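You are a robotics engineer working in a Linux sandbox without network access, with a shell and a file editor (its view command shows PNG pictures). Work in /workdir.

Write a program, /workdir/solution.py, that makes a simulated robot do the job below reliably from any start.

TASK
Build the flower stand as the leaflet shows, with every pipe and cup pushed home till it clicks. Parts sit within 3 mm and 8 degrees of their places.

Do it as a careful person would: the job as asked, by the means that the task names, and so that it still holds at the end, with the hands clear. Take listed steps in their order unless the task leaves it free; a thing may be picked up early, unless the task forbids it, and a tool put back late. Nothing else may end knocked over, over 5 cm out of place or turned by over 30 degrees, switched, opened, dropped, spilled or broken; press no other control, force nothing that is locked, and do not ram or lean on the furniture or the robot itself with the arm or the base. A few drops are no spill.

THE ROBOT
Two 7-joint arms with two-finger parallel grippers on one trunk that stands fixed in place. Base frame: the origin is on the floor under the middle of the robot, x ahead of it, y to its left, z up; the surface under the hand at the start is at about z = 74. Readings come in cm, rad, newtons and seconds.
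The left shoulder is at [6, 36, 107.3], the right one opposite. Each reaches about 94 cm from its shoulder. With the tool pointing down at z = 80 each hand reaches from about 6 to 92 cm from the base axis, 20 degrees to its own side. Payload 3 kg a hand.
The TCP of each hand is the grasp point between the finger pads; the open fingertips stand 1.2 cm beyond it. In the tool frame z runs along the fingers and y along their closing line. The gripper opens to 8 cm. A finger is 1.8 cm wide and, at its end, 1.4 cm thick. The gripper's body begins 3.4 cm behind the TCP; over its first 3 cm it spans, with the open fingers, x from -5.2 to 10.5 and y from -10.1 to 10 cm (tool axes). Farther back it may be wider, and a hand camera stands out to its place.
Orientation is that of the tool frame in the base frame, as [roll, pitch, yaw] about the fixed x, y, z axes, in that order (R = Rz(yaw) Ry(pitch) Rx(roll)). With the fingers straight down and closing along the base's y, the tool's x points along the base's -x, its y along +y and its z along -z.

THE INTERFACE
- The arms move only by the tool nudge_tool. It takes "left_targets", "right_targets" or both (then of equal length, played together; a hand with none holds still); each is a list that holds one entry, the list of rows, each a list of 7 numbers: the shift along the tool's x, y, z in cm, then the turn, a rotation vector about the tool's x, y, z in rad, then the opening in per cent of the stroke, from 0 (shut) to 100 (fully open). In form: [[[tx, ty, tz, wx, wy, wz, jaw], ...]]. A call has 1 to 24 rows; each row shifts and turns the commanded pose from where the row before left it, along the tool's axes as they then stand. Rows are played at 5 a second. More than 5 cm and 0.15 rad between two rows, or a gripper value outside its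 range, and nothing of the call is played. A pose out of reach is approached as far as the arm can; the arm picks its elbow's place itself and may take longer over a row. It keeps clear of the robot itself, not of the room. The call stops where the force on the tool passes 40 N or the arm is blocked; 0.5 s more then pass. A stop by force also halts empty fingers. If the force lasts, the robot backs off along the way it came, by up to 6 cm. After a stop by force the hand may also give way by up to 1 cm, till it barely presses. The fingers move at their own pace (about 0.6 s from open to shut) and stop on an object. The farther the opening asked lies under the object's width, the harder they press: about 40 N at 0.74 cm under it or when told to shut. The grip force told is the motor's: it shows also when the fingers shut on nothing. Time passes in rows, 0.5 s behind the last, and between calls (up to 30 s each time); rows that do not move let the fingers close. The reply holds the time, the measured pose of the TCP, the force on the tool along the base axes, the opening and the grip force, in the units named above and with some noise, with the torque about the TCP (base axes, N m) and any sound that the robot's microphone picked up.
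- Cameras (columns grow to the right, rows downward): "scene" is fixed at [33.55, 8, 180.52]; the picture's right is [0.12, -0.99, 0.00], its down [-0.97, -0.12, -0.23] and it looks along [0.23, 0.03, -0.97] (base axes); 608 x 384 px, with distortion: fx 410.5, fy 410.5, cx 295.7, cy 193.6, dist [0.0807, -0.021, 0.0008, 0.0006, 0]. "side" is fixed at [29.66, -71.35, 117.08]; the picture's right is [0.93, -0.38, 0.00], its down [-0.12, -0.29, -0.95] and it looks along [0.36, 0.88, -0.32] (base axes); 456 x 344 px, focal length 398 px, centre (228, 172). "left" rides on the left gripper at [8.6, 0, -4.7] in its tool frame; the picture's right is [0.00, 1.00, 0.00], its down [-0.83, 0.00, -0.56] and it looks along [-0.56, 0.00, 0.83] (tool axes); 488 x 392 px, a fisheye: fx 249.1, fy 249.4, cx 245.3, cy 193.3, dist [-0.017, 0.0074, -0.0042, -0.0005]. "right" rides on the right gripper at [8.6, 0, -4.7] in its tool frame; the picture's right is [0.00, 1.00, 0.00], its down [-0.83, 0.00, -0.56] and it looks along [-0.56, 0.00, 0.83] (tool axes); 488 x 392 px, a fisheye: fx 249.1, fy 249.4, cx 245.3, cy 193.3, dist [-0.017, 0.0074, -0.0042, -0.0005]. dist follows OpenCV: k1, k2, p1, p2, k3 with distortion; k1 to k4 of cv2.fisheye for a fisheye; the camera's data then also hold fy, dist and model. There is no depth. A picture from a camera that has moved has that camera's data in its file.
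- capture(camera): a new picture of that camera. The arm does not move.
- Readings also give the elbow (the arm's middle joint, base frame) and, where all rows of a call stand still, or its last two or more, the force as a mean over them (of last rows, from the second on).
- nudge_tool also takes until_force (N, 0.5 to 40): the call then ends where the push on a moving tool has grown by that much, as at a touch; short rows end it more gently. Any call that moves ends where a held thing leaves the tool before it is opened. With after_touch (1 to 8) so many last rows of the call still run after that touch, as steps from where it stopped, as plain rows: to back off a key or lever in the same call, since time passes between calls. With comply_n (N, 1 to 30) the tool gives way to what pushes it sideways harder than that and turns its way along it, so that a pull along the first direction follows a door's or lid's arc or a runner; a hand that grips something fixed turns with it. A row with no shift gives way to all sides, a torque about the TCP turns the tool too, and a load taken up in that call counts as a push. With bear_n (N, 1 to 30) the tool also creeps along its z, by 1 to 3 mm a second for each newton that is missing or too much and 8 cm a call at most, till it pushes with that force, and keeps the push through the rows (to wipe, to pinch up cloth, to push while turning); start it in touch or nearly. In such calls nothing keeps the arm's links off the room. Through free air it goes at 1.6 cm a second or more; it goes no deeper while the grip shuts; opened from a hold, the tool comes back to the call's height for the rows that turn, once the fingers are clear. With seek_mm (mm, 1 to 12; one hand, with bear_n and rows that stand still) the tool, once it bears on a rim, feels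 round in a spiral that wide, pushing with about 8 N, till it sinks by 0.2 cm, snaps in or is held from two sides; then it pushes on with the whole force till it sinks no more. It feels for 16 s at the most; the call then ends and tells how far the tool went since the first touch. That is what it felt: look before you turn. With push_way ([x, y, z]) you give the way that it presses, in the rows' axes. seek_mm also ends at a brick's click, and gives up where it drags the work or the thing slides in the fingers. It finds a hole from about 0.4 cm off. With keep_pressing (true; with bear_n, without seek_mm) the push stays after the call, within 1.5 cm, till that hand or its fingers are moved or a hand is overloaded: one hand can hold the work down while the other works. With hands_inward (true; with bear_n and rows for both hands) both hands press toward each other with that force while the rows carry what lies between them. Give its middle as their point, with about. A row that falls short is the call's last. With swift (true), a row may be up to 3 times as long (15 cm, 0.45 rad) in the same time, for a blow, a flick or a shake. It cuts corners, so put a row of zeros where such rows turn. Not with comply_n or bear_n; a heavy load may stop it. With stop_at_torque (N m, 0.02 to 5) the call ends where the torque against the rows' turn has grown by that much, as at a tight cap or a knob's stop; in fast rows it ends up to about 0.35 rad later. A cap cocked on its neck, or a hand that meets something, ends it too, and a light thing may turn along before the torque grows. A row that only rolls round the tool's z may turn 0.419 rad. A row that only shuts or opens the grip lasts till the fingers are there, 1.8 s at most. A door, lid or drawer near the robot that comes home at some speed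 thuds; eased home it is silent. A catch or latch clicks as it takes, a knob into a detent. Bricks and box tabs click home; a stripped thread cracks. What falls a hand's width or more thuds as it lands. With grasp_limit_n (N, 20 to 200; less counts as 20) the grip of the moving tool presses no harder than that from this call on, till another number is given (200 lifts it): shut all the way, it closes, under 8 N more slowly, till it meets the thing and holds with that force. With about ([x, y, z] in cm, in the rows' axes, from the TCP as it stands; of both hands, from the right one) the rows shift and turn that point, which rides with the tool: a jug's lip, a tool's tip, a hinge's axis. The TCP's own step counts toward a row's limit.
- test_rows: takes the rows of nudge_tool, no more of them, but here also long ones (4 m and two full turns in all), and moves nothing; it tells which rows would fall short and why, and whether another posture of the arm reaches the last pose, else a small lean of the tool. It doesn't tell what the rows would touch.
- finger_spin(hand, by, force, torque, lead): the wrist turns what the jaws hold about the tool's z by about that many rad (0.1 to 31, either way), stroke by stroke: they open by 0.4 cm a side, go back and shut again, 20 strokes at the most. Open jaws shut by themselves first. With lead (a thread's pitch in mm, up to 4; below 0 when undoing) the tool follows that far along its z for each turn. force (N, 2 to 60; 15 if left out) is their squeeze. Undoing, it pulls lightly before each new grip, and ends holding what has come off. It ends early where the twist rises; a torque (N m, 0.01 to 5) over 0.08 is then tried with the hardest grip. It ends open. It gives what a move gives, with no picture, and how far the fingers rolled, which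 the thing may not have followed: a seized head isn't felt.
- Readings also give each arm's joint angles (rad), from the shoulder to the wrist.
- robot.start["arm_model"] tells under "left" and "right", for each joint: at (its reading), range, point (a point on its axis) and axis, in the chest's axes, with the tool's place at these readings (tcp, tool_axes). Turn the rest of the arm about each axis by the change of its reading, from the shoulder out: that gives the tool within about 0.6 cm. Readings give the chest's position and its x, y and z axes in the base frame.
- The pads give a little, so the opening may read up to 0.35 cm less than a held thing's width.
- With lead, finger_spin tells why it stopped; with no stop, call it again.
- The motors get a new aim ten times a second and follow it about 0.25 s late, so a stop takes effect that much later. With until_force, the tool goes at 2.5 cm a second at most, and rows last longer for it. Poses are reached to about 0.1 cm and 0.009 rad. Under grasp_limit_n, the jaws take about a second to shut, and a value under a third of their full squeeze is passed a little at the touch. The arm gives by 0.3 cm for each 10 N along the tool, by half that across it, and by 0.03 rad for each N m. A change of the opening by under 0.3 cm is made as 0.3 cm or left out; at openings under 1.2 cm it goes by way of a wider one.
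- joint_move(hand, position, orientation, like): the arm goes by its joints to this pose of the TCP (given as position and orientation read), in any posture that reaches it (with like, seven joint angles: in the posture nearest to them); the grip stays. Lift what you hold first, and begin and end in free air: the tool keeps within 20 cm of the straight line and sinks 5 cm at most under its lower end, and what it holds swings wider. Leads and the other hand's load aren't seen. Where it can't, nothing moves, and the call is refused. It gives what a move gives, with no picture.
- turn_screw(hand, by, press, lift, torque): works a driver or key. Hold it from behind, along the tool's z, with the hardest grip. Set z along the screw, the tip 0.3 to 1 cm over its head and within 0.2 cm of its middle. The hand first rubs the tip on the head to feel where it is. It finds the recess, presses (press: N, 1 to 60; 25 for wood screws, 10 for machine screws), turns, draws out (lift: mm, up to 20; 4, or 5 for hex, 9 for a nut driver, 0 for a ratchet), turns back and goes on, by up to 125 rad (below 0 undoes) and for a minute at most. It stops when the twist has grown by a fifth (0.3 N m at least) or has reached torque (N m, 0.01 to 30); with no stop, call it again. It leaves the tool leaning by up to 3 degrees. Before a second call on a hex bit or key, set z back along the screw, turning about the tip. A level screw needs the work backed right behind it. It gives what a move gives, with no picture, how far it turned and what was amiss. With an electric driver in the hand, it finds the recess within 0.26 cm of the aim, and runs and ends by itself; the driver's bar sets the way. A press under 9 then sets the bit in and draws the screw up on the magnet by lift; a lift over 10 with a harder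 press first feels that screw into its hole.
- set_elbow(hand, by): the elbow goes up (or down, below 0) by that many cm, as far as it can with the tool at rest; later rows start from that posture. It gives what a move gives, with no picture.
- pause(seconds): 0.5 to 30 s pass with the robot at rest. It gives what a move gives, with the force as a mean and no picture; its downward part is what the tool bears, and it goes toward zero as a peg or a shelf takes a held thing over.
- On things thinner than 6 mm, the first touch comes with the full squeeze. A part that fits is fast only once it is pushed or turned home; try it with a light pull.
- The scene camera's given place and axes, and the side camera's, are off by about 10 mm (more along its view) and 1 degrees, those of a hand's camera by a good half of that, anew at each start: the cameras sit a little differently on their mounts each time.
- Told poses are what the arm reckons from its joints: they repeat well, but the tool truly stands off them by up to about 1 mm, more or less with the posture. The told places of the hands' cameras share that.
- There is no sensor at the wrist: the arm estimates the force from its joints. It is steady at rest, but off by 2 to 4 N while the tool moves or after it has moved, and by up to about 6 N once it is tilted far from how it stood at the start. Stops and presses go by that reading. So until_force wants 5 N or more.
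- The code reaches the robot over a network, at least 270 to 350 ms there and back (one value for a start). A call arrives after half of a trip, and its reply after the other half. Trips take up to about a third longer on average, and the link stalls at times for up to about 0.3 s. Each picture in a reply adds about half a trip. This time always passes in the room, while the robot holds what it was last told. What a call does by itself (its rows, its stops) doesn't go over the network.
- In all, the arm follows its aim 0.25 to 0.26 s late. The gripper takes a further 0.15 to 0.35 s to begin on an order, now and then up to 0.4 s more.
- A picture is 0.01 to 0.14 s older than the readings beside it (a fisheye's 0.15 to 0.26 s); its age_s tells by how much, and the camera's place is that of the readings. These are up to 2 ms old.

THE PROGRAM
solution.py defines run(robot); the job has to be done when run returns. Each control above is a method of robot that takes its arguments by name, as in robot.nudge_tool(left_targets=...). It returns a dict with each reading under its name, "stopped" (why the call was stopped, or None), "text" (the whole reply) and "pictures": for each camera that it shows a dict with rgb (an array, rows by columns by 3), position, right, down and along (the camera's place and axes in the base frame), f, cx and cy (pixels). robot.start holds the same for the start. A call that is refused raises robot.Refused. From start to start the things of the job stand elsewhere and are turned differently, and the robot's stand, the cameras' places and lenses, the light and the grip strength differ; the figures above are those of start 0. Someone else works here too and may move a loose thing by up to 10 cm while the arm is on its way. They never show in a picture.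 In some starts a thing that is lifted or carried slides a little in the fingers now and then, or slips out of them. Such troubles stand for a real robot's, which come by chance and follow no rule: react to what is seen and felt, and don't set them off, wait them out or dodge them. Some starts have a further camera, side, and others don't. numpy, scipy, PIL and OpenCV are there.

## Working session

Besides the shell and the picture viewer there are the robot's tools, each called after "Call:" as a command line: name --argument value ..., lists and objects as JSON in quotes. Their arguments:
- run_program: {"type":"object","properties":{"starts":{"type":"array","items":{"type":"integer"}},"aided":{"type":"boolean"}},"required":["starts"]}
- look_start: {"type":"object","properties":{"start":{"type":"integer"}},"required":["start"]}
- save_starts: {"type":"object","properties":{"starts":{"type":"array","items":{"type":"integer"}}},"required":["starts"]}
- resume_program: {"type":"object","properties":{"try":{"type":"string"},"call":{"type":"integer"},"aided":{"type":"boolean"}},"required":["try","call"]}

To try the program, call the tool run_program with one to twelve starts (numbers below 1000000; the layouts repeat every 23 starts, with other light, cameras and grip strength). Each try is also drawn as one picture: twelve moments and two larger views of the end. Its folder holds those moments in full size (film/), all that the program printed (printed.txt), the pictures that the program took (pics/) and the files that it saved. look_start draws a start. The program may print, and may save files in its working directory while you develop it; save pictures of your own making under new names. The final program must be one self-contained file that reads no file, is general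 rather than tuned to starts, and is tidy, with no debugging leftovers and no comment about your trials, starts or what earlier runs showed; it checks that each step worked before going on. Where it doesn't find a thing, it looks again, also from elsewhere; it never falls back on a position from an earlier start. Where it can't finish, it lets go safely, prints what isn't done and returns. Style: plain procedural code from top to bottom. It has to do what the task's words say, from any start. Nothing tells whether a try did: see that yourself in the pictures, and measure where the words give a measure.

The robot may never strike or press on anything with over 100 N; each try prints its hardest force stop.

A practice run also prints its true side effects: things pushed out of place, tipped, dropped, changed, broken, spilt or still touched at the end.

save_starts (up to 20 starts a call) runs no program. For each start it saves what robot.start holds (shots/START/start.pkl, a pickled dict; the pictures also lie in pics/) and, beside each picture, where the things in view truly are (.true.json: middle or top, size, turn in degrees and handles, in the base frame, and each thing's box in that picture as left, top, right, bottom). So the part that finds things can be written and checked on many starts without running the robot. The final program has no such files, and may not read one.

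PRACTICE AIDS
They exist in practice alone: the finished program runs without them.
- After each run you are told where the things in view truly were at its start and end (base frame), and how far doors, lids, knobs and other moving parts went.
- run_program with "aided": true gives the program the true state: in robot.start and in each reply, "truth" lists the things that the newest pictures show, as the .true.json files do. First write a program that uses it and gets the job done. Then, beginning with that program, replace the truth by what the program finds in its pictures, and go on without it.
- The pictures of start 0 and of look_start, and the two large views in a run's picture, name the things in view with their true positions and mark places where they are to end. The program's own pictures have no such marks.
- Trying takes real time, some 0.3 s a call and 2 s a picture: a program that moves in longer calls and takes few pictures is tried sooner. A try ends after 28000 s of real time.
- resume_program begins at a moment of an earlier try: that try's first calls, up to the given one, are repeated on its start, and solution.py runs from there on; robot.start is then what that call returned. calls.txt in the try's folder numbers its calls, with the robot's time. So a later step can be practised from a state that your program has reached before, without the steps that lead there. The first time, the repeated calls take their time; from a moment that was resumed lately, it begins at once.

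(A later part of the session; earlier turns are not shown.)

Call:
run_program --starts '[124,137,131,118,120,126,133,116]' --aided true

```text
start 124: the program ran to its end; ended at 1567 s after 833 calls; force stops 0; side effects: none; picture: runs/012_start124/film.png
truly, at the start (base frame, cm): five-way pipe hub middle [43.8, -6.1, 77.7], turned -71.0 degrees; iron ring weight middle [60.3, 15.5, 75.9], turned -40.0 degrees; stand leg middle [44.0, 31.6, 76.6], turned 0.0 degrees; stand leg middle [50.2, 31.6, 76.6], turned 0.0 degrees; stand leg middle [56.4, 31.6, 76.6], turned 0.0 degrees; stand leg middle [62.6, 31.6, 76.6], turned 0.0 degrees; grey upright pipe middle [40.9, -36.1, 75.6], turned 21.0 degrees; pipe fork middle [66.0, -20.9, 78.9], turned -90.0 degrees; long thick riser middle [61.3, -35.6, 75.2], turned -95.0 degrees; short thin riser middle [51.2, -10.5, 75.9], turned 68.0 degrees; wide flower cup middle [60.6, -37.8, 76.6], turned -150.0 degrees; narrow flower cup middle [57.2, -9.7, 76.4], turned 81.0 degrees; drilled wooden block middle [56.0, -22.0, 75.7], turned -90.0 degrees; flower stand leaflet middle [87.7, 8.2, 87.3], turned -80.0 degrees; notched wooden rest middle [53.3, 28.2, 75.6], turned -90.0 degrees; pipe work board middle [56.0, 5.0, 74.4], turned -90.0 degrees
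truly, at the end (base frame, cm): five-way pipe hub middle [52.4, 7.1, 77.7], turned -178.0 degrees; iron ring weight middle [52.4, 7.1, 79.1], turned -40.0 degrees; stand leg middle [52.6, -0.6, 76.6], turned -179.0 degrees; stand leg middle [60.1, 7.3, 76.6], turned -88.0 degrees; stand leg middle [44.7, 6.9, 76.6], turned 92.0 degrees; stand leg middle [52.2, 14.9, 76.6], turned 2.0 degrees; grey upright pipe middle [52.4, 7.1, 83.4], turned 166.0 degrees; pipe fork middle [52.4, 7.2, 90.3], turned -89.0 degrees; long thick riser middle [52.3, 12.7, 97.4], turned 93.0 degrees; short thin riser middle [71.1, -7.0, 75.9], turned -10.0 degrees; wide flower cup middle [47.1, 31.8, 77.5], turned -150.0 degrees; narrow flower cup middle [47.2, -18.9, 78.0], turned 60.0 degrees; red lead middle [66.7, -49.5, 74.3]; white lead middle [66.7, -64.5, 74.3]; notched wooden rest middle [53.4, 28.2, 75.6], turned -90.0 degrees
475 Setback: the upright has shifted in the fingers.
710 Setback: the long riser cannot be taken.
819 Pushing the long riser into the open.
943 Pushing the short riser into the open.
1035 Pushing the short riser into the open.
1116 Pushing the short riser into the open.
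1262 Setback: the short riser has shifted in the fingers.
1360 Setback: the short riser has shifted in the fingers.
1451 Setback: the short riser has shifted in the fingers.
1541 Setback: the short riser has shifted in the fingers.
1567 Not done: short riser, wide cup, narrow cup.
real 2923 cpu 173

start 137: the program ran to its end; ended at 1099 s after 601 calls; force stops 0; side effects: none; picture: runs/012_start137/film.png
truly, at the start (base frame, cm): five-way pipe hub middle [60.9, 3.0, 77.7], turned -172.0 degrees; iron ring weight middle [72.2, 5.2, 75.9], turned -8.0 degrees; stand leg middle [49.0, 21.6, 76.6], turned 0.0 degrees; stand leg middle [55.2, 21.6, 76.6], turned 0.0 degrees; stand leg middle [61.4, 21.6, 76.6], turned 0.0 degrees; stand leg middle [67.6, 21.6, 76.6], turned 0.0 degrees; grey upright pipe middle [46.0, -36.5, 76.1], turned -171.0 degrees; pipe fork middle [71.1, -15.3, 76.3], turned -21.0 degrees; long thick riser middle [58.9, -48.0, 75.2], turned -128.0 degrees; short thin riser middle [53.2, -49.1, 75.0], turned -82.0 degrees; wide flower cup middle [57.0, -16.4, 77.5], turned -33.0 degrees; narrow flower cup middle [45.7, -18.8, 76.4], turned 35.0 degrees; notched wooden rest middle [58.3, 18.2, 75.6], turned -90.0 degrees; pipe work board middle [61.0, -5.0, 74.4], turned -90.0 degrees; drilled wooden block middle [61.0, -32.0, 75.7], turned -90.0 degrees
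truly, at the end (base frame, cm): five-way pipe hub middle [56.9, -0.7, 77.7], turned 60.0 degrees; iron ring weight middle [56.9, -0.6, 79.1], turned 2.0 degrees; stand leg middle [63.6, -4.5, 76.6], turned -120.0 degrees; stand leg middle [53.1, -7.4, 76.6], turned 150.0 degrees; stand leg middle [50.2, 3.2, 76.6], turned 60.0 degrees; stand leg middle [60.8, 6.0, 76.6], turned -30.0 degrees; grey upright pipe middle [56.9, -0.7, 83.4], turned 33.0 degrees; pipe fork middle [58.1, -0.7, 91.3], turned -109.0 degrees; long thick riser middle [58.9, -48.0, 75.2], turned -128.0 degrees; short thin riser middle [53.2, -49.1, 75.0], turned -82.0 degrees; wide flower cup middle [55.1, -26.0, 79.1], turned -34.0 degrees; narrow flower cup middle [45.7, -18.8, 76.4], turned 35.0 degrees; drilled wooden block middle [61.0, -32.0, 75.7], turned -90.0 degrees; red lead middle [71.7, -59.5, 74.3]
665 Setback: the ring does not go in.
825 Setback: the fork is not where it was.
885 Setback: the fork is not where it was.
943 Setback: the fork is not where it was.
1012 Setback: the fork is not where it was.
1090 Setback: the fork is not where it was.
1098 Not done: fork, long riser, short riser, wide cup, narrow cup.
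real 2062 cpu 146

start 131: the program ran to its end; ended at 876 s after 417 calls; force stops 0; side effects: none; picture: runs/012_start131/film.png
truly, at the start (base frame, cm): five-way pipe hub middle [62.8, 6.0, 77.7], turned 85.0 degrees; iron ring weight middle [75.1, -1.6, 75.9], turned 156.0 degrees; stand leg middle [54.0, 26.6, 76.6], turned 0.0 degrees; stand leg middle [60.2, 26.6, 76.6], turned 0.0 degrees; stand leg middle [66.4, 26.6, 76.6], turned 0.0 degrees; stand leg middle [72.6, 26.6, 76.6], turned 0.0 degrees; grey upright pipe middle [53.3, -2.7, 76.1], turned 35.0 degrees; pipe fork middle [79.9, -19.8, 78.9], turned -105.0 degrees; long thick riser middle [46.4, -12.1, 75.2], turned 171.0 degrees; short thin riser middle [62.5, -14.9, 75.9], turned 99.0 degrees; wide flower cup middle [49.8, 7.5, 77.5], turned 73.0 degrees; narrow flower cup middle [67.6, -40.9, 75.5], turned -23.0 degrees; notched wooden rest middle [63.3, 23.2, 75.6], turned -90.0 degrees; drilled wooden block middle [66.0, -27.0, 75.7], turned -90.0 degrees; pipe work board middle [66.0, 0.0, 74.4], turned -90.0 degrees
truly, at the end (base frame, cm): five-way pipe hub middle [69.8, 1.8, 77.7], turned 0.0 degrees; iron ring weight middle [69.8, 1.9, 79.1], turned 171.0 degrees; stand leg middle [69.8, -5.9, 76.6], turned -180.0 degrees; stand leg middle [77.5, 1.9, 76.6], turned -90.0 degrees; stand leg middle [62.0, 1.8, 76.6], turned 90.0 degrees; stand leg middle [69.7, 9.6, 76.6], turned 0.0 degrees; grey upright pipe middle [69.8, 1.8, 83.4], turned 168.0 degrees; pipe fork middle [69.8, 1.9, 90.3], turned -91.0 degrees; long thick riser middle [69.8, 7.3, 97.4], turned 80.0 degrees; short thin riser middle [69.7, -3.7, 95.8], turned -62.0 degrees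; wide flower cup middle [69.8, 7.3, 103.1], turned 90.0 degrees; narrow flower cup middle [69.7, -3.7, 99.9], turned 119.0 degrees
624 Pushing the short riser into the open.
875 The flower stand is built.
real 1823 cpu 108

start 118: the program ran to its end; ended at 774 s after 464 calls; force stops 0; side effects: none; picture: runs/012_start118/film.png
truly, at the start (base frame, cm): five-way pipe hub middle [61.7, 4.0, 77.7], turned 102.0 degrees; iron ring weight middle [77.8, 18.2, 75.9], turned -89.0 degrees; stand leg middle [59.0, 36.6, 76.6], turned 0.0 degrees; stand leg middle [65.2, 36.6, 76.6], turned 0.0 degrees; stand leg middle [71.4, 36.6, 76.6], turned 0.0 degrees; stand leg middle [77.6, 36.6, 76.6], turned 0.0 degrees; grey upright pipe middle [52.4, -25.5, 75.7], turned 131.0 degrees; pipe fork middle [90.4, -22.4, 75.6], turned -117.0 degrees; long thick riser middle [61.0, -36.8, 75.2], turned -156.0 degrees; short thin riser middle [74.8, -30.3, 75.0], turned -80.0 degrees; wide flower cup middle [54.3, -15.4, 77.5], turned 125.0 degrees; narrow flower cup middle [72.9, 0.9, 76.4], turned 50.0 degrees; drilled wooden block middle [71.0, -17.0, 75.7], turned -90.0 degrees; notched wooden rest middle [68.3, 33.2, 75.6], turned -90.0 degrees; pipe work board middle [71.0, 10.0, 74.4], turned -90.0 degrees
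truly, at the end (base frame, cm): five-way pipe hub middle [71.1, 10.1, 77.7], turned 0.0 degrees; iron ring weight middle [65.1, -14.0, 77.5], turned -89.0 degrees; stand leg middle [78.8, 10.1, 76.6], turned -90.0 degrees; stand leg middle [71.1, 2.4, 76.6], turned -180.0 degrees; stand leg middle [63.4, 10.1, 76.6], turned 90.0 degrees; stand leg middle [71.0, 17.8, 76.6], turned 0.0 degrees; grey upright pipe middle [52.4, -25.5, 75.7], turned 131.0 degrees; pipe fork middle [59.2, -47.0, 75.4], turned 31.0 degrees; long thick riser middle [61.0, -36.8, 75.2], turned -156.0 degrees; short thin riser middle [74.8, -30.3, 75.0], turned -80.0 degrees; wide flower cup middle [54.3, -15.4, 77.5], turned 125.0 degrees; narrow flower cup middle [56.2, 24.9, 76.4], turned 0.0 degrees; notched wooden rest middle [68.3, 33.2, 75.6], turned -90.0 degrees
476 Setback: the upright cannot be taken.
542 Setback: the upright is not where it was.
595 I do not see the upright.
595 Setback: the upright is not in sight.
648 I do not see the upright.
648 Setback: the upright is not in sight.
712 Setback: the upright is not where it was.
761 I do not see the upright.
761 Setback: the upright is not in sight.
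774 Not done: upright, ring, fork, long riser, short riser, wide cup, narrow cup.
real 1501 cpu 106

start 120: the program ran to its end; ended at 990 s after 532 calls; force stops 0; side effects: none; picture: runs/012_start120/film.png
truly, at the start (base frame, cm): five-way pipe hub middle [58.1, 8.5, 77.7], turned -94.0 degrees; iron ring weight middle [84.9, 21.8, 75.0], turned -150.0 degrees; stand leg middle [49.0, 21.6, 76.6], turned 0.0 degrees; stand leg middle [55.2, 21.6, 76.6], turned 0.0 degrees; stand leg middle [61.4, 21.6, 76.6], turned 0.0 degrees; stand leg middle [67.6, 21.6, 76.6], turned 0.0 degrees; grey upright pipe middle [53.8, -0.5, 76.1], turned -177.0 degrees; pipe fork middle [65.2, -16.0, 76.3], turned 1.0 degrees; long thick riser middle [51.0, -17.0, 76.1], turned 10.0 degrees; short thin riser middle [60.3, -11.1, 75.9], turned -103.0 degrees; wide flower cup middle [49.6, -49.2, 76.6], turned -48.0 degrees; narrow flower cup middle [42.6, -38.8, 75.8], turned -95.0 degrees; drilled wooden block middle [61.0, -32.0, 75.7], turned -90.0 degrees; pipe work board middle [61.0, -5.0, 74.4], turned -90.0 degrees; flower stand leaflet middle [92.2, -5.8, 87.3], turned -87.0 degrees; notched wooden rest middle [58.3, 18.2, 75.6], turned -90.0 degrees
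truly, at the end (base frame, cm): five-way pipe hub middle [63.2, -2.7, 77.7], turned 178.0 degrees; iron ring weight middle [63.1, -2.7, 79.1], turned 134.0 degrees; stand leg middle [70.9, -3.0, 76.6], turned -92.0 degrees; stand leg middle [62.9, -10.4, 76.6], turned 178.0 degrees; stand leg middle [55.5, -2.4, 76.6], turned 88.0 degrees; stand leg middle [63.5, 5.0, 76.6], turned -2.0 degrees; grey upright pipe middle [63.2, -2.7, 83.4], turned 3.0 degrees; pipe fork middle [63.3, -2.7, 90.3], turned 178.0 degrees; long thick riser middle [68.7, -2.9, 97.4], turned -138.0 degrees; short thin riser middle [57.7, -2.5, 95.8], turned -104.0 degrees; wide flower cup middle [68.7, -2.9, 103.1], turned -65.0 degrees; narrow flower cup middle [57.7, -2.5, 99.9], turned 13.0 degrees; drilled wooden block middle [61.0, -32.0, 75.7], turned -90.0 degrees; red lead middle [71.7, -59.5, 74.3]
93 Setback: the left arm stopped in row 4 (left hand): the held thing left the tool; the commanded pose is now the measured one.
525 Setback: the left arm stopped in row 7 (left hand): the held thing left the tool; the commanded pose is now the measured one.
633 Setback: the left arm stopped in row 5 (left hand): the held thing left the tool; the commanded pose is now the measured one.
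990 The flower stand is built.
real 1919 cpu 107

start 126: the program ran to its end; ended at 1361 s after 718 calls; force stops 0; side effects: none; picture: runs/012_start126/film.png
truly, at the start (base frame, cm): five-way pipe hub middle [78.9, 10.0, 77.7], turned 94.0 degrees; iron ring weight middle [94.4, 30.4, 75.7], turned -176.0 degrees; stand leg middle [64.0, 31.6, 76.6], turned 0.0 degrees; stand leg middle [70.2, 31.6, 76.6], turned 0.0 degrees; stand leg middle [76.4, 31.6, 76.6], turned 0.0 degrees; stand leg middle [82.6, 31.6, 76.6], turned 0.0 degrees; grey upright pipe middle [76.8, -1.7, 76.1], turned 79.0 degrees; pipe fork middle [84.9, -5.4, 76.3], turned 5.0 degrees; long thick riser middle [74.5, 2.9, 76.1], turned 103.0 degrees; short thin riser middle [62.7, 0.8, 75.9], turned -75.0 degrees; wide flower cup middle [69.5, -39.9, 76.6], turned -74.0 degrees; narrow flower cup middle [80.3, -35.9, 75.5], turned -111.0 degrees; notched wooden rest middle [73.3, 28.2, 75.6], turned -90.0 degrees; drilled wooden block middle [76.0, -22.0, 75.7], turned -90.0 degrees
truly, at the end (base frame, cm): five-way pipe hub middle [71.7, 8.5, 77.7], turned -28.0 degrees; iron ring weight middle [71.7, 8.6, 79.1], turned -99.0 degrees; stand leg middle [68.2, 1.7, 76.6], turned 153.0 degrees; stand leg middle [78.6, 4.9, 76.6], turned -117.0 degrees; stand leg middle [64.9, 12.1, 76.6], turned 62.0 degrees; stand leg middle [75.3, 15.4, 76.6], turned -28.0 degrees; grey upright pipe middle [71.7, 8.5, 83.4], turned -76.0 degrees; pipe fork middle [71.8, 8.5, 90.3], turned 152.0 degrees; long thick riser middle [76.6, 5.9, 97.4], turned -128.0 degrees; short thin riser middle [66.9, 11.1, 95.8], turned -150.0 degrees; wide flower cup middle [76.6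, 5.9, 103.1], turned -27.0 degrees; narrow flower cup middle [66.9, 11.1, 99.9], turned 153.0 degrees
730 Setback: the long riser does not go in.
833 Setback: the stand is not where it was.
923 Setback: the stand is not where it was.
1025 Setback: the stand is not where it was.
1115 Setback: the stand is not where it was.
1361 The flower stand is built.
real 2558 cpu 145

start 133: the program ran to its end; ended at 873 s after 500 calls; force stops 0; side effects: none; picture: runs/012_start133/film.png
truly, at the start (base frame, cm): five-way pipe hub middle [67.0, 17.3, 77.7], turned -89.0 degrees; iron ring weight middle [86.8, 7.2, 75.9], turned 17.0 degrees; stand leg middle [64.0, 36.6, 76.6], turned 0.0 degrees; stand leg middle [70.2, 36.6, 76.6], turned 0.0 degrees; stand leg middle [76.4, 36.6, 76.6], turned 0.0 degrees; stand leg middle [82.6, 36.6, 76.6], turned 0.0 degrees; grey upright pipe middle [58.1, -20.7, 75.8], turned 129.0 degrees; pipe fork middle [87.7, -3.8, 76.3], turned -34.0 degrees; long thick riser middle [59.7, -7.3, 76.0], turned -94.0 degrees; short thin riser middle [59.2, -14.0, 75.9], turned -130.0 degrees; wide flower cup middle [63.6, -33.4, 76.6], turned -59.0 degrees; narrow flower cup middle [67.3, -0.5, 76.4], turned 164.0 degrees; drilled wooden block middle [76.0, -17.0, 75.7], turned -90.0 degrees; notched wooden rest middle [73.3, 33.2, 75.6], turned -90.0 degrees; pipe work board middle [76.0, 10.0, 74.4], turned -90.0 degrees
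truly, at the end (base frame, cm): five-way pipe hub middle [72.3, 10.8, 77.7], turned -179.0 degrees; iron ring weight middle [67.1, 55.1, 75.0], turned 15.0 degrees; stand leg middle [72.3, 3.1, 76.6], turned -179.0 degrees; stand leg middle [80.0, 10.9, 76.6], turned -89.0 degrees; stand leg middle [64.5, 10.7, 76.6], turned 91.0 degrees; stand leg middle [72.2, 18.5, 76.6], turned 1.0 degrees; grey upright pipe middle [58.1, -20.7, 75.8], turned 129.0 degrees; pipe fork middle [87.7, -3.8, 76.3], turned -34.0 degrees; long thick riser middle [59.7, -7.3, 76.0], turned -94.0 degrees; short thin riser middle [59.2, -14.0, 75.9], turned -130.0 degrees; wide flower cup middle [63.6, -33.4, 76.6], turned -59.0 degrees; narrow flower cup middle [70.1, -11.1, 78.0], turned 120.0 degrees
462 Setback: the leg 4 met something on its way in.
626 Setback: the upright is not where it was.
673 I do not see the upright.
673 Setback: the upright is not in sight.
746 Setback: the upright is not where it was.
813 Setback: the upright is not where it was.
860 I do not see the upright.
860 Setback: the upright is not in sight.
873 Not done: upright, ring, fork, long riser, short riser, wide cup, narrow cup.
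real 1682 cpu 101

start 116: the program ran to its end; ended at 811 s after 387 calls; force stops 0; side effects: none; picture: runs/012_start116/film.png
truly, at the start (base frame, cm): five-way pipe hub middle [52.7, -6.6, 77.7], turned -175.0 degrees; iron ring weight middle [72.2, 13.7, 75.9], turned -110.0 degrees; stand leg middle [54.0, 31.6, 76.6], turned 0.0 degrees; stand leg middle [60.2, 31.6, 76.6], turned 0.0 degrees; stand leg middle [66.4, 31.6, 76.6], turned 0.0 degrees; stand leg middle [72.6, 31.6, 76.6], turned 0.0 degrees; grey upright pipe middle [59.6, -9.0, 76.1], turned -179.0 degrees; pipe fork middle [80.2, -22.8, 78.9], turned -5.0 degrees; long thick riser middle [48.6, 5.4, 75.9], turned -118.0 degrees; short thin riser middle [66.0, -38.0, 75.0], turned -144.0 degrees; wide flower cup middle [51.5, 14.1, 77.5], turned 71.0 degrees; narrow flower cup middle [52.3, -40.1, 75.5], turned 158.0 degrees; drilled wooden block middle [66.0, -22.0, 75.7], turned -90.0 degrees; notched wooden rest middle [63.3, 28.2, 75.6], turned -90.0 degrees; pipe work board middle [66.0, 5.0, 74.4], turned -90.0 degrees
truly, at the end (base frame, cm): five-way pipe hub middle [70.1, 4.3, 77.7], turned 90.0 degrees; iron ring weight middle [70.1, 4.3, 79.1], turned -170.0 degrees; stand leg middle [77.8, 4.2, 76.6], turned -90.0 degrees; stand leg middle [70.0, -3.4, 76.6], turned 180.0 degrees; stand leg middle [62.4, 4.4, 76.6], turned 90.0 degrees; stand leg middle [70.1, 12.0, 76.6], turned 0.0 degrees; grey upright pipe middle [70.1, 4.3, 83.4], turned 152.0 degrees; pipe fork middle [70.0, 4.3, 90.3], turned 1.0 degrees; long thick riser middle [64.6, 4.2, 97.4], turned -153.0 degrees; short thin riser middle [75.6, 4.3, 95.8], turned -101.0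 degrees; wide flower cup middle [64.6, 4.2, 103.1], turned 28.0 degrees; narrow flower cup middle [75.6, 4.3, 99.9], turned -180.0 degrees
810 The flower stand is built.
real 1636 cpu 93
```

Call:
run_program --starts '[119,127,135,136]' --aided true

```text
start 119: the program ran to its end; ended at 1170 s after 593 calls; force stops 0; side effects: none; picture: runs/013_start119/film.png
truly, at the start (base frame, cm): five-way pipe hub middle [44.8, 3.5, 77.7], turned 3.0 degrees; iron ring weight middle [72.1, 12.0, 75.9], turned -108.0 degrees; stand leg middle [49.0, 31.6, 76.6], turned 0.0 degrees; stand leg middle [55.2, 31.6, 76.6], turned 0.0 degrees; stand leg middle [61.4, 31.6, 76.6], turned 0.0 degrees; stand leg middle [67.6, 31.6, 76.6], turned 0.0 degrees; grey upright pipe middle [58.2, -40.0, 75.2], turned 85.0 degrees; pipe fork middle [68.1, -6.0, 76.3], turned -21.0 degrees; long thick riser middle [47.8, -34.4, 75.8], turned -12.0 degrees; short thin riser middle [64.2, -37.2, 75.0], turned -110.0 degrees; wide flower cup middle [54.5, 4.9, 77.5], turned -123.0 degrees; narrow flower cup middle [64.8, 2.2, 76.4], turned -85.0 degrees; drilled wooden block middle [61.0, -22.0, 75.7], turned -90.0 degrees; notched wooden rest middle [58.3, 28.2, 75.6], turned -90.0 degrees; pipe work board middle [61.0, 5.0, 74.4], turned -90.0 degrees; red lead middle [71.7, -49.5, 74.3]
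truly, at the end (base frame, cm): five-way pipe hub middle [61.6, 4.0, 77.7], turned -91.0 degrees; iron ring weight middle [61.6, 3.9, 79.1], turned -123.0 degrees; stand leg middle [61.4, -3.7, 76.6], turned 179.0 degrees; stand leg middle [69.3, 3.9, 76.6], turned -91.0 degrees; stand leg middle [53.8, 4.1, 76.6], turned 89.0 degrees; stand leg middle [61.7, 11.7, 76.6], turned -1.0 degrees; grey upright pipe middle [61.6, 4.0, 83.4], turned 82.0 degrees; pipe fork middle [61.4, 4.0, 90.3], turned -2.0 degrees; long thick riser middle [56.0, 4.2, 97.4], turned -39.0 degrees; short thin riser middle [67.0, 3.8, 95.8], turned 130.0 degrees; wide flower cup middle [56.0, 4.2, 103.1], turned -156.0 degrees; narrow flower cup middle [67.0, 3.8, 99.9], turned 120.0 degrees; red lead middle [71.7, -49.5, 74.3]; notched wooden rest middle [58.3, 28.2, 75.6], turned -90.0 degrees; white lead middle [71.7, -64.5, 74.3]
544 Setback: the upright has shifted in the fingers.
642 Setback: the upright has shifted in the fingers.
742 Setback: the upright has shifted in the fingers.
1170 The flower stand is built.
real 2216 cpu 117

start 127: the program ran to its end; ended at 1013 s after 497 calls; force stops 0; side effects: none; picture: runs/013_start127/film.png
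truly, at the start (base frame, cm): five-way pipe hub middle [36.3, 9.7, 77.2], turned -81.0 degrees; iron ring weight middle [66.8, -3.9, 75.9], turned 15.0 degrees; stand leg middle [44.0, 31.6, 76.6], turned 0.0 degrees; stand leg middle [50.2, 31.6, 76.6], turned 0.0 degrees; stand leg middle [56.4, 31.6, 76.6], turned 0.0 degrees; stand leg middle [62.6, 31.6, 76.6], turned 0.0 degrees; grey upright pipe middle [53.8, 11.3, 76.1], turned -63.0 degrees; pipe fork middle [66.0, -20.9, 78.9], turned -90.0 degrees; long thick riser middle [39.1, 2.3, 75.9], turned -122.0 degrees; short thin riser middle [51.6, -36.9, 75.0], turned -105.0 degrees; wide flower cup middle [46.8, -10.3, 77.5], turned -75.0 degrees; narrow flower cup middle [53.7, 1.3, 76.4], turned 61.0 degrees; drilled wooden block middle [56.0, -22.0, 75.7], turned -90.0 degrees; notched wooden rest middle [53.3, 28.2, 75.6], turned -90.0 degrees; pipe work board middle [56.0, 5.0, 74.4], turned -90.0 degrees; red lead middle [66.7, -49.5, 74.3]
truly, at the end (base frame, cm): five-way pipe hub middle [58.7, 6.0, 77.7], turned -179.0 degrees; iron ring weight middle [58.7, 6.0, 79.1], turned 2.0 degrees; stand leg middle [58.8, -1.7, 76.6], turned -179.0 degrees; stand leg middle [66.4, 6.1, 76.6], turned -89.0 degrees; stand leg middle [51.0, 5.8, 76.6], turned 91.0 degrees; stand leg middle [58.6, 13.7, 76.6], turned 1.0 degrees; grey upright pipe middle [58.7, 6.0, 83.4], turned -117.0 degrees; pipe fork middle [58.7, 6.1, 90.3], turned -89.0 degrees; long thick riser middle [58.6, 11.5, 97.4], turned -159.0 degrees; short thin riser middle [58.8, 0.5, 95.8], turned -35.0 degrees; wide flower cup middle [58.6, 11.5, 103.1], turned -73.0 degrees; narrow flower cup middle [58.8, 0.5, 99.9], turned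 -119.0 degrees; red lead middle [66.7, -49.5, 74.3]; white lead middle [66.7, -64.5, 74.3]; notched wooden rest middle [53.3, 28.2, 75.6], turned -90.0 degrees
216 Setback: the fingers met something beside the ring.
660 Setback: the fingers met something beside the ring.
1012 The flower stand is built.
real 1957 cpu 119

start 135: the program ran to its end; ended at 963 s after 478 calls; force stops 0; side effects: none; picture: runs/013_start135/film.png
truly, at the start (base frame, cm): five-way pipe hub middle [64.0, 3.5, 77.7], turned -6.0 degrees; iron ring weight middle [79.4, 21.4, 75.7], turned -130.0 degrees; stand leg middle [49.0, 16.6, 76.6], turned 0.0 degrees; stand leg middle [55.2, 16.6, 76.6], turned 0.0 degrees; stand leg middle [61.4, 16.6, 76.6], turned 0.0 degrees; stand leg middle [67.6, 16.6, 76.6], turned 0.0 degrees; grey upright pipe middle [51.8, -10.4, 76.1], turned 34.0 degrees; pipe fork middle [76.6, -42.0, 78.9], turned 79.0 degrees; long thick riser middle [44.6, -16.1, 75.9], turned 73.0 degrees; short thin riser middle [43.1, -42.5, 75.6], turned 114.0 degrees; wide flower cup middle [58.3, -19.6, 77.5], turned 1.0 degrees; narrow flower cup middle [70.6, -50.9, 75.5], turned -104.0 degrees; drilled wooden block middle [61.0, -37.0, 75.7], turned -90.0 degrees; pipe work board middle [61.0, -10.0, 74.4], turned -90.0 degrees; notched wooden rest middle [58.3, 13.2, 75.6], turned -90.0 degrees; flower stand leaflet middle [92.5, -15.2, 87.3], turned -88.0 degrees
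truly, at the end (base frame, cm): five-way pipe hub middle [63.8, -10.0, 77.7], turned -90.0 degrees; iron ring weight middle [63.8, -10.0, 79.1], turned -135.0 degrees; stand leg middle [63.8, -2.3, 76.6], turned 0.0 degrees; stand leg middle [63.7, -17.7, 76.6], turned 180.0 degrees; stand leg middle [71.5, -10.1, 76.6], turned -90.0 degrees; stand leg middle [56.1, -10.0, 76.6], turned 90.0 degrees; grey upright pipe middle [63.8, -10.0, 83.4], turned 175.0 degrees; pipe fork middle [63.8, -10.1, 90.3], turned 89.0 degrees; long thick riser middle [63.7, -15.5, 97.4], turned 127.0 degrees; short thin riser middle [63.9, -4.5, 95.8], turned 51.0 degrees; wide flower cup middle [63.7, -15.5, 103.1], turned -40.0 degrees; narrow flower cup middle [63.9, -4.5, 99.9], turned -57.0 degrees; drilled wooden block middle [61.0, -37.0, 75.7], turned -90.0 degrees; red lead middle [71.7, -64.5, 74.3]
510 Setback: the left arm stopped in row 4 (left hand): the held thing left the tool; the commanded pose is now the measured one.
722 Setback: the left arm stopped in row 8 (left hand): the held thing left the tool; the commanded pose is now the measured one.
962 The flower stand is built.
real 1824 cpu 106

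start 136: the program ran to its end; ended at 550 s after 341 calls; force stops 0; side effects: none; picture: runs/013_start136/film.png
truly, at the start (base frame, cm): five-way pipe hub middle [51.6, 23.3, 77.3], turned 114.0 degrees; iron ring weight middle [85.4, 43.0, 75.9], turned 152.0 degrees; stand leg middle [59.0, 36.6, 76.6], turned 0.0 degrees; stand leg middle [65.2, 36.6, 76.6], turned 0.0 degrees; stand leg middle [71.4, 36.6, 76.6], turned 0.0 degrees; stand leg middle [77.6, 36.6, 76.6], turned 0.0 degrees; grey upright pipe middle [56.1, -13.3, 76.1], turned -14.0 degrees; pipe fork middle [81.5, -2.5, 76.3], turned 163.0 degrees; long thick riser middle [71.7, 11.3, 76.1], turned -1.0 degrees; short thin riser middle [55.9, -23.8, 75.9], turned 128.0 degrees; wide flower cup middle [59.8, 5.6, 77.5], turned 86.0 degrees; narrow flower cup middle [67.2, 6.8, 76.4], turned 57.0 degrees; drilled wooden block middle [71.0, -17.0, 75.7], turned -90.0 degrees; notched wooden rest middle [68.3, 33.2, 75.6], turned -90.0 degrees; pipe work board middle [71.0, 10.0, 74.4], turned -90.0 degrees
truly, at the end (base frame, cm): five-way pipe hub middle [51.6, 23.3, 77.3], turned 115.0 degrees; iron ring weight middle [85.4, 43.0, 75.9], turned 152.0 degrees; stand leg middle [59.0, 36.6, 76.6], turned 0.0 degrees; stand leg middle [65.2, 36.6, 76.6], turned 0.0 degrees; stand leg middle [71.4, 36.6, 76.6], turned 0.0 degrees; stand leg middle [77.6, 36.6, 76.6], turned 0.0 degrees; grey upright pipe middle [56.1, -13.3, 76.1], turned -14.0 degrees; pipe fork middle [65.1, -38.1, 75.4], turned 60.0 degrees; long thick riser middle [65.4, 54.6, 75.2], turned -65.0 degrees; short thin riser middle [55.9, -23.8, 75.9], turned 128.0 degrees; wide flower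 cup middle [64.9, -11.1, 79.1], turned 86.0 degrees; narrow flower cup middle [74.0, -11.1, 78.0], turned 179.0 degrees
246 Setback: the hub is not where it was.
292 I do not see the hub.
292 Setback: the hub or the block is not in sight.
358 Setback: the hub is not where it was.
422 Setback: the fingers met something beside the hub.
473 I do not see the hub.
473 Setback: the hub or the block is not in sight.
543 Setback: the fingers met something beside the hub.
550 Not done: leg 1, leg 2, leg 3, leg 4, upright, ring, fork, long riser, short riser, wide cup, narrow cup.
real 939 cpu 84
```

```bash
cd /workdir; ls; ls dev; wc -l dev/p*.py; ls runs | tail -30
```

```text
dev
pics
runs
shots
solution.py
start0
tmp
base0.py
build.sh
exp2_common.py
exp_common.py
lib.py
mock.py
mont.py
p1_geom.py
p2_shapes.py
p3_arm.py
p4_see.py
p5_find.py
p6_plan.py
p7_move.py
p8_job.py
t_ba.py
t_c.py
t_cal.py
t_col.py
t_det.py
t_f2.py
t_false.py
t_fing.py
t_fit.py
t_geo.py
t_gt.py
t_ik.py
t_mos.py
t_rank.py
t_shape.py
t_sift.py
t_z.py
tail.py
   57 dev/p1_geom.py
  175 dev/p2_shapes.py
   88 dev/p3_arm.py
  188 dev/p4_see.py
  271 dev/p5_find.py
  386 dev/p6_plan.py
  108 dev/p7_move.py
  453 dev/p8_job.py
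 1726 total
009_start6
009_start7
009_start8
009_start9
010_start12
010_start13
010_start14
010_start15
010_start16
010_start17
010_start18
010_start19
010_start20
010_start21
010_start22
011_start0
011_start2
011_start7
012_start116
012_start118
012_start120
012_start124
012_start126
012_start131
012_start133
012_start137
013_start119
013_start127
013_start135
013_start136
```

```bash
cd /workdir/dev; cat p1_geom.py p2_shapes.py
```

```text
import itertools
import math

import cv2
import numpy as np
from scipy.spatial import cKDTree
from scipy.spatial.transform import Rotation

cv2.setNumThreads(1)
X, Y, Z = np.eye(3)
HANDS = ("left", "right")
RANDOM = np.random.default_rng(0)
TRACE = []  # DEV


def unit(v):
    return v / np.maximum(np.linalg.norm(v, axis=-1, keepdims=True), 1e-12)


def frame(R=np.eye(3), p=(0, 0, 0)):
    T = np.eye(4)
    T[:3, :3], T[:3, 3] = R, p
    return T


def turn(axis, degrees):
    return Rotation.from_rotvec(np.asarray(axis, float) * math.radians(degrees)).as_matrix()


def rotvec(R):
    return Rotation.from_matrix(R).as_rotvec()


def twist(v):
    return frame(Rotation.from_rotvec(v[3:]).as_matrix(), v[:3])


def inverse(T):
    return frame(T[:3, :3].T, -T[:3, :3].T @ T[:3, 3])


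def carry(T, points):
    return np.asarray(points, float) @ T[:3, :3].T + T[:3, 3]


def shifted(T, by):
    return frame(T[:3, :3], T[:3, 3] + by)


def align(a, b):
    """The smallest rotation that takes direction a to direction b."""
    axis = np.cross(a, b)
    return Rotation.from_rotvec(unit(axis) * math.atan2(np.linalg.norm(axis), np.dot(a, b))).as_matrix()


def angle(a, b):
    return math.degrees(math.atan2(np.linalg.norm(np.cross(a, b)), np.dot(a, b)))


# ---------------------------------------------------------------- the things of the job (cm)

DEPTH = 1.8
VOXEL = 0.1


def lathe(profile, colour, origin=(0, 0, 0), axis=Z):
    """A solid of revolution; the profile lists (height, radius) along the outside and on into a bore."""
    return frame(align(Z, np.array(axis, float)), origin), np.array(profile, float), colour


def spigot(r):
    return [(0, 0), (0, r - 0.1), (0.15, r)]


def socket(end, r):
    return [(end - 2.2, r + 0.35), (end, r + 0.35), (end, r + 0.03), (end - DEPTH, r + 0.03), (end - DEPTH, 0)]


def pipe(length, r, colour):
    return [lathe(spigot(r) + [(length - 2.6, r)] + socket(length, r), colour)]


def cup(r, rim):
    return [lathe(spigot(r) + [(DEPTH, r), (DEPTH, r + 0.35), (2.3, r + 0.35), (3.8, rim), (5.2, rim), (5.2, rim - 0.25),
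                               (3.9, rim - 0.25), (3.0, 0)], "green")]


def ball(r, colour):
    a = np.linspace(0, math.pi, 13)
    return lathe(np.column_stack([-r * np.cos(a), r * np.sin(a)]), colour)


def rod(a, b, r, colour):
    return lathe([(0, r), (math.dist(a, b), r)], colour, a, np.subtract(b, a))


def fork_arm(side, r):
    bend = [(0, 0, 4)] + [(side * (4.3 + 1.2 * math.sin(a)), 0, 5.2 - 1.2 * math.cos(a)) for a in np.linspace(0, math.pi / 2, 6)]
    return ([rod(a, b, 1.0, "white") for a, b in zip(bend, bend[1:])]
            + [lathe([(5.2, 1.0), (5.4, 1.0)] + socket(8.0, r), "white", (5.5 * side, 0, 0))])


def around(radius, step):
    n = max(8, round(2 * math.pi * radius / step))
    a = np.arange(n) * 2 * math.pi / n
    return np.column_stack([np.cos(a), np.sin(a), 0 * a])


def between(a, b, step):
    n = max(1, round(math.dist(a, b) / step))
    return a + (np.arange(n)[:, None] + 0.5) / n * np.subtract(b, a)


def table_of(*columns):
    n = max(len(c) for c in columns if np.ndim(c) == 2)
    return np.hstack([np.broadcast_to(c, (n, np.shape(c)[-1])) for c in columns])


def turned_shape(*pieces):
    """Flank and crease samples for outlines, a voxel solid for sight lines, and skin points for clearances."""
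    flanks, creases, skin = [], [], []
    for T, profile, _ in pieces:
        R, steps = T[:3, :3], np.diff(profile, axis=0)
        normals = unit(steps[:, ::-1] * [-1, 1])
        for i, normal in enumerate(normals):
            if normal[1] > 0.2:
                hr = between(profile[i], profile[i + 1], 0.25)
                flanks.append(table_of(carry(T, hr[:, :1] * Z), R[:, 2], hr[:, 1:], normal))
            if normal[1] > -0.2:
                skin += [carry(T, h * Z + r * around(r, 0.5)) for h, r in between(profile[i], profile[i + 1], 0.5)]
            h, r = profile[i]
            if i and steps[i - 1, 0] * steps[i, 1] < steps[i - 1, 1] * steps[i, 0]:
                out = around(r, 0.25)
                faces = [(n[0] * Z + n[1] * out) @ R.T for n in normals[i - 1:i + 1]]
                creases.append(table_of(carry(T, h * Z + r * out), np.cross(Z, out) @ R.T, *faces, [normal[1] < -0.9]))
    skin = np.vstack(skin)
    low = skin.min(0) - 3 * VOXEL
    cells = np.moveaxis(np.indices(np.ceil((skin.max(0) - low) / VOXEL).astype(int) + 3), 0, -1) * VOXEL + low
    solid, core = np.zeros(cells.shape[:3], bool), {}
    for T, profile, colour in pieces:
        section = np.zeros((800, 400), np.uint8)
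        closed = np.vstack([profile, profile[[-1, 0]] * [1, 0]])
        cv2.fillPoly(section, [np.int32(np.round(closed[:, ::-1] * 50 + [0, 150]))], 1)
        depth = cv2.distanceTransform(section, cv2.DIST_L2, 5) / 50
        local = carry(inverse(T), cells)
        depth = depth[np.clip(np.int32(local[..., 2] * 50 + 150.5), 0, 799),
                      np.minimum(np.int32(np.hypot(local[..., 0], local[..., 1]) * 50 + 0.5), 399)]
        solid |= depth > 0.1
        core.setdefault(colour, []).append(cells[depth > min(0.5, 0.8 * depth.max())])
    return dict(flanks=np.vstack(flanks), creases=np.vstack(creases), skin=skin, solid=solid, low=low,
                core={colour: np.vstack(points) for colour, points in core.items()})


def slab_shape(size, holes=()):
    half, creases = np.array(size) / 2, []
    for i, j, k in ((0, 1, 2), (1, 2, 0), (2, 0, 1)):
        for a in (-np.eye(3)[j], np.eye(3)[j]):
            for b in (-np.eye(3)[k], np.eye(3)[k]):
                along = np.eye(3)[i]
                creases.append(table_of(between((a + b - along) * half, (a + b + along) * half, 0.7), along, a, b, [0]))
    for x, y, r in holes:
        out = around(r, 0.25)
        creases.append(table_of([x, y, half[2]] + r * out, np.cross(Z, out), Z, -out, [1]))
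    creases = np.vstack(creases)
    border = creases[creases[:, 2] > 0.9 * half[2], :3]
    return dict(flanks=np.zeros((0, 9)), creases=creases, half=half, holes=holes, skin=creases[:, :3],
                core={"wood": np.clip(border, 1.2 - half, half - 1.2) * [1, 1, 0]})


def fingers_shape():
    """The edges of the open fingers that the hand's own camera sees."""
    lines = [((0.6, 4.15, 1.17), (0.6, 4.8, 1.17)), ((0.88, 4.94, -0.4), (0.88, 4.94, 0.8)),
             ((0.7, 4.85, -0.53), (-0.7, 4.85, -0.53)), ((-0.88, 4.1, -0.53), (-0.88, 4.7, -0.53)),
             ((-0.88, 4.0, -0.4), (-0.88, 4.0, 0.0)), ((0.88, 5.43, -0.4), (0.88, 5.43, 0.8)),
             ((0.9, 5.65, -0.75), (1.04, 6.45, -2.05)), ((1.05, 6.55, -2.4), (1.05, 6.55, -3.1))]
    lines = np.vstack([lines, np.array(lines) * [1, -1, 1]])
    creases = np.vstack([table_of(between(a, b, 0.1), unit(b - a), X, Z, [1]) for a, b in lines])
    return dict(flanks=np.zeros((0, 9)), creases=creases, skin=creases[:, :3])


SHAPES = {
    "fingers": fingers_shape(),
    "board": slab_shape((35, 76, 0.9)),
    "block": slab_shape((25.6, 19.6, 1.6), [(-10, -7.2, 0.85), (-10, -0.5, 1.05), (-10, 7, 1.05),
                                            (0, -5, 0.85), (0, 5, 1.05), (10, 1, 1.05)]),
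    "rest": slab_shape((24.6, 3.0, 1.5)),
    "leaflet": slab_shape((35, 47, 1.0)),
    "hub": turned_shape(ball(1.7, "grey"), lathe([(1.0, 1.35)] + socket(3.9, 1.0), "grey"),
                        *[lathe([(1.0, 1.35)] + socket(3.6, 1.0), "grey", axis=turn(Z, a) @ X) for a in (0, 90, 180, 270)]),
    "leg": turned_shape(lathe(spigot(1.0) + [(9.3, 1.0)], "white"),
                        lathe([(9.0, 0), (9.0, 1.4), (9.3, 1.7), (11.5, 1.7), (11.8, 1.4), (11.8, 0)], "dark")),
    "upright": turned_shape(*pipe(9.3, 1.0, "grey")),
    "ring": turned_shape(lathe([(0, 2), (0, 2.9), (2, 2.9), (2, 1.5), (0, 1.5), (0, 2)], "dark")),
    "fork": turned_shape(lathe(spigot(1.0) + [(DEPTH, 1.0), (DEPTH, 1.3), (4.0, 1.3)], "white"),
                         *fork_arm(1, 1.0), *fork_arm(-1, 0.8)),
    "long riser": turned_shape(*pipe(9.8, 1.0, "white")),
    "short riser": turned_shape(*pipe(6.6, 0.8, "white")),
    "wide cup": turned_shape(*cup(1.0, 2.6)),
    "narrow cup": turned_shape(*cup(0.8, 2.0)),
}

# How each thing can rest on a level surface: its lean from upright and its roll about its own axis, and the turn that brings it onto itself.
RESTS = {
    "board": [(0, 0, 180)], "block": [(0, 0, 360)],
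    "hub": [(0, 0, 90)], "leg": [(89, 0, 360)], "ring": [(0, 0, 1)],
    "upright": [(87, 0, 360)], "long riser": [(87, 0, 360)], "short riser": [(85, 0, 360)],
    "fork": [(0, 0, 360), (91, 90, 360), (91, -90, 360)],
    "wide cup": [(0, 0, 1), (67, 0, 360), (90, 0, 360), (180, 0, 1)],
    "narrow cup": [(0, 0, 1), (72, 0, 360), (90, 0, 360), (180, 0, 1)],
}
LEGS = ["leg 1", "leg 2", "leg 3", "leg 4"]
PARTS = ["hub"] + LEGS + ["upright", "ring", "fork", "long riser", "short riser", "wide cup", "narrow cup"]
FIXTURES = ["board", "block", "rest", "leaflet"]


def kind_of(name):
    return name.rstrip(" 1234")


def shape_of(name):
    return SHAPES[kind_of(name)]


def middle_of(name):
    skin = shape_of(name)["skin"]
    return (skin.min(0) + skin.max(0)) / 2


def resting(name, lean, roll):
    """The pose in which a thing rests on the plane z = 0 with its middle over the origin."""
    R = turn(Y, lean) @ turn(Z, roll)
    return frame(R, -(R @ middle_of(name)) * [1, 1, 0] - Z * (shape_of(name)["creases"][:, :3] @ R[2]).min())
```

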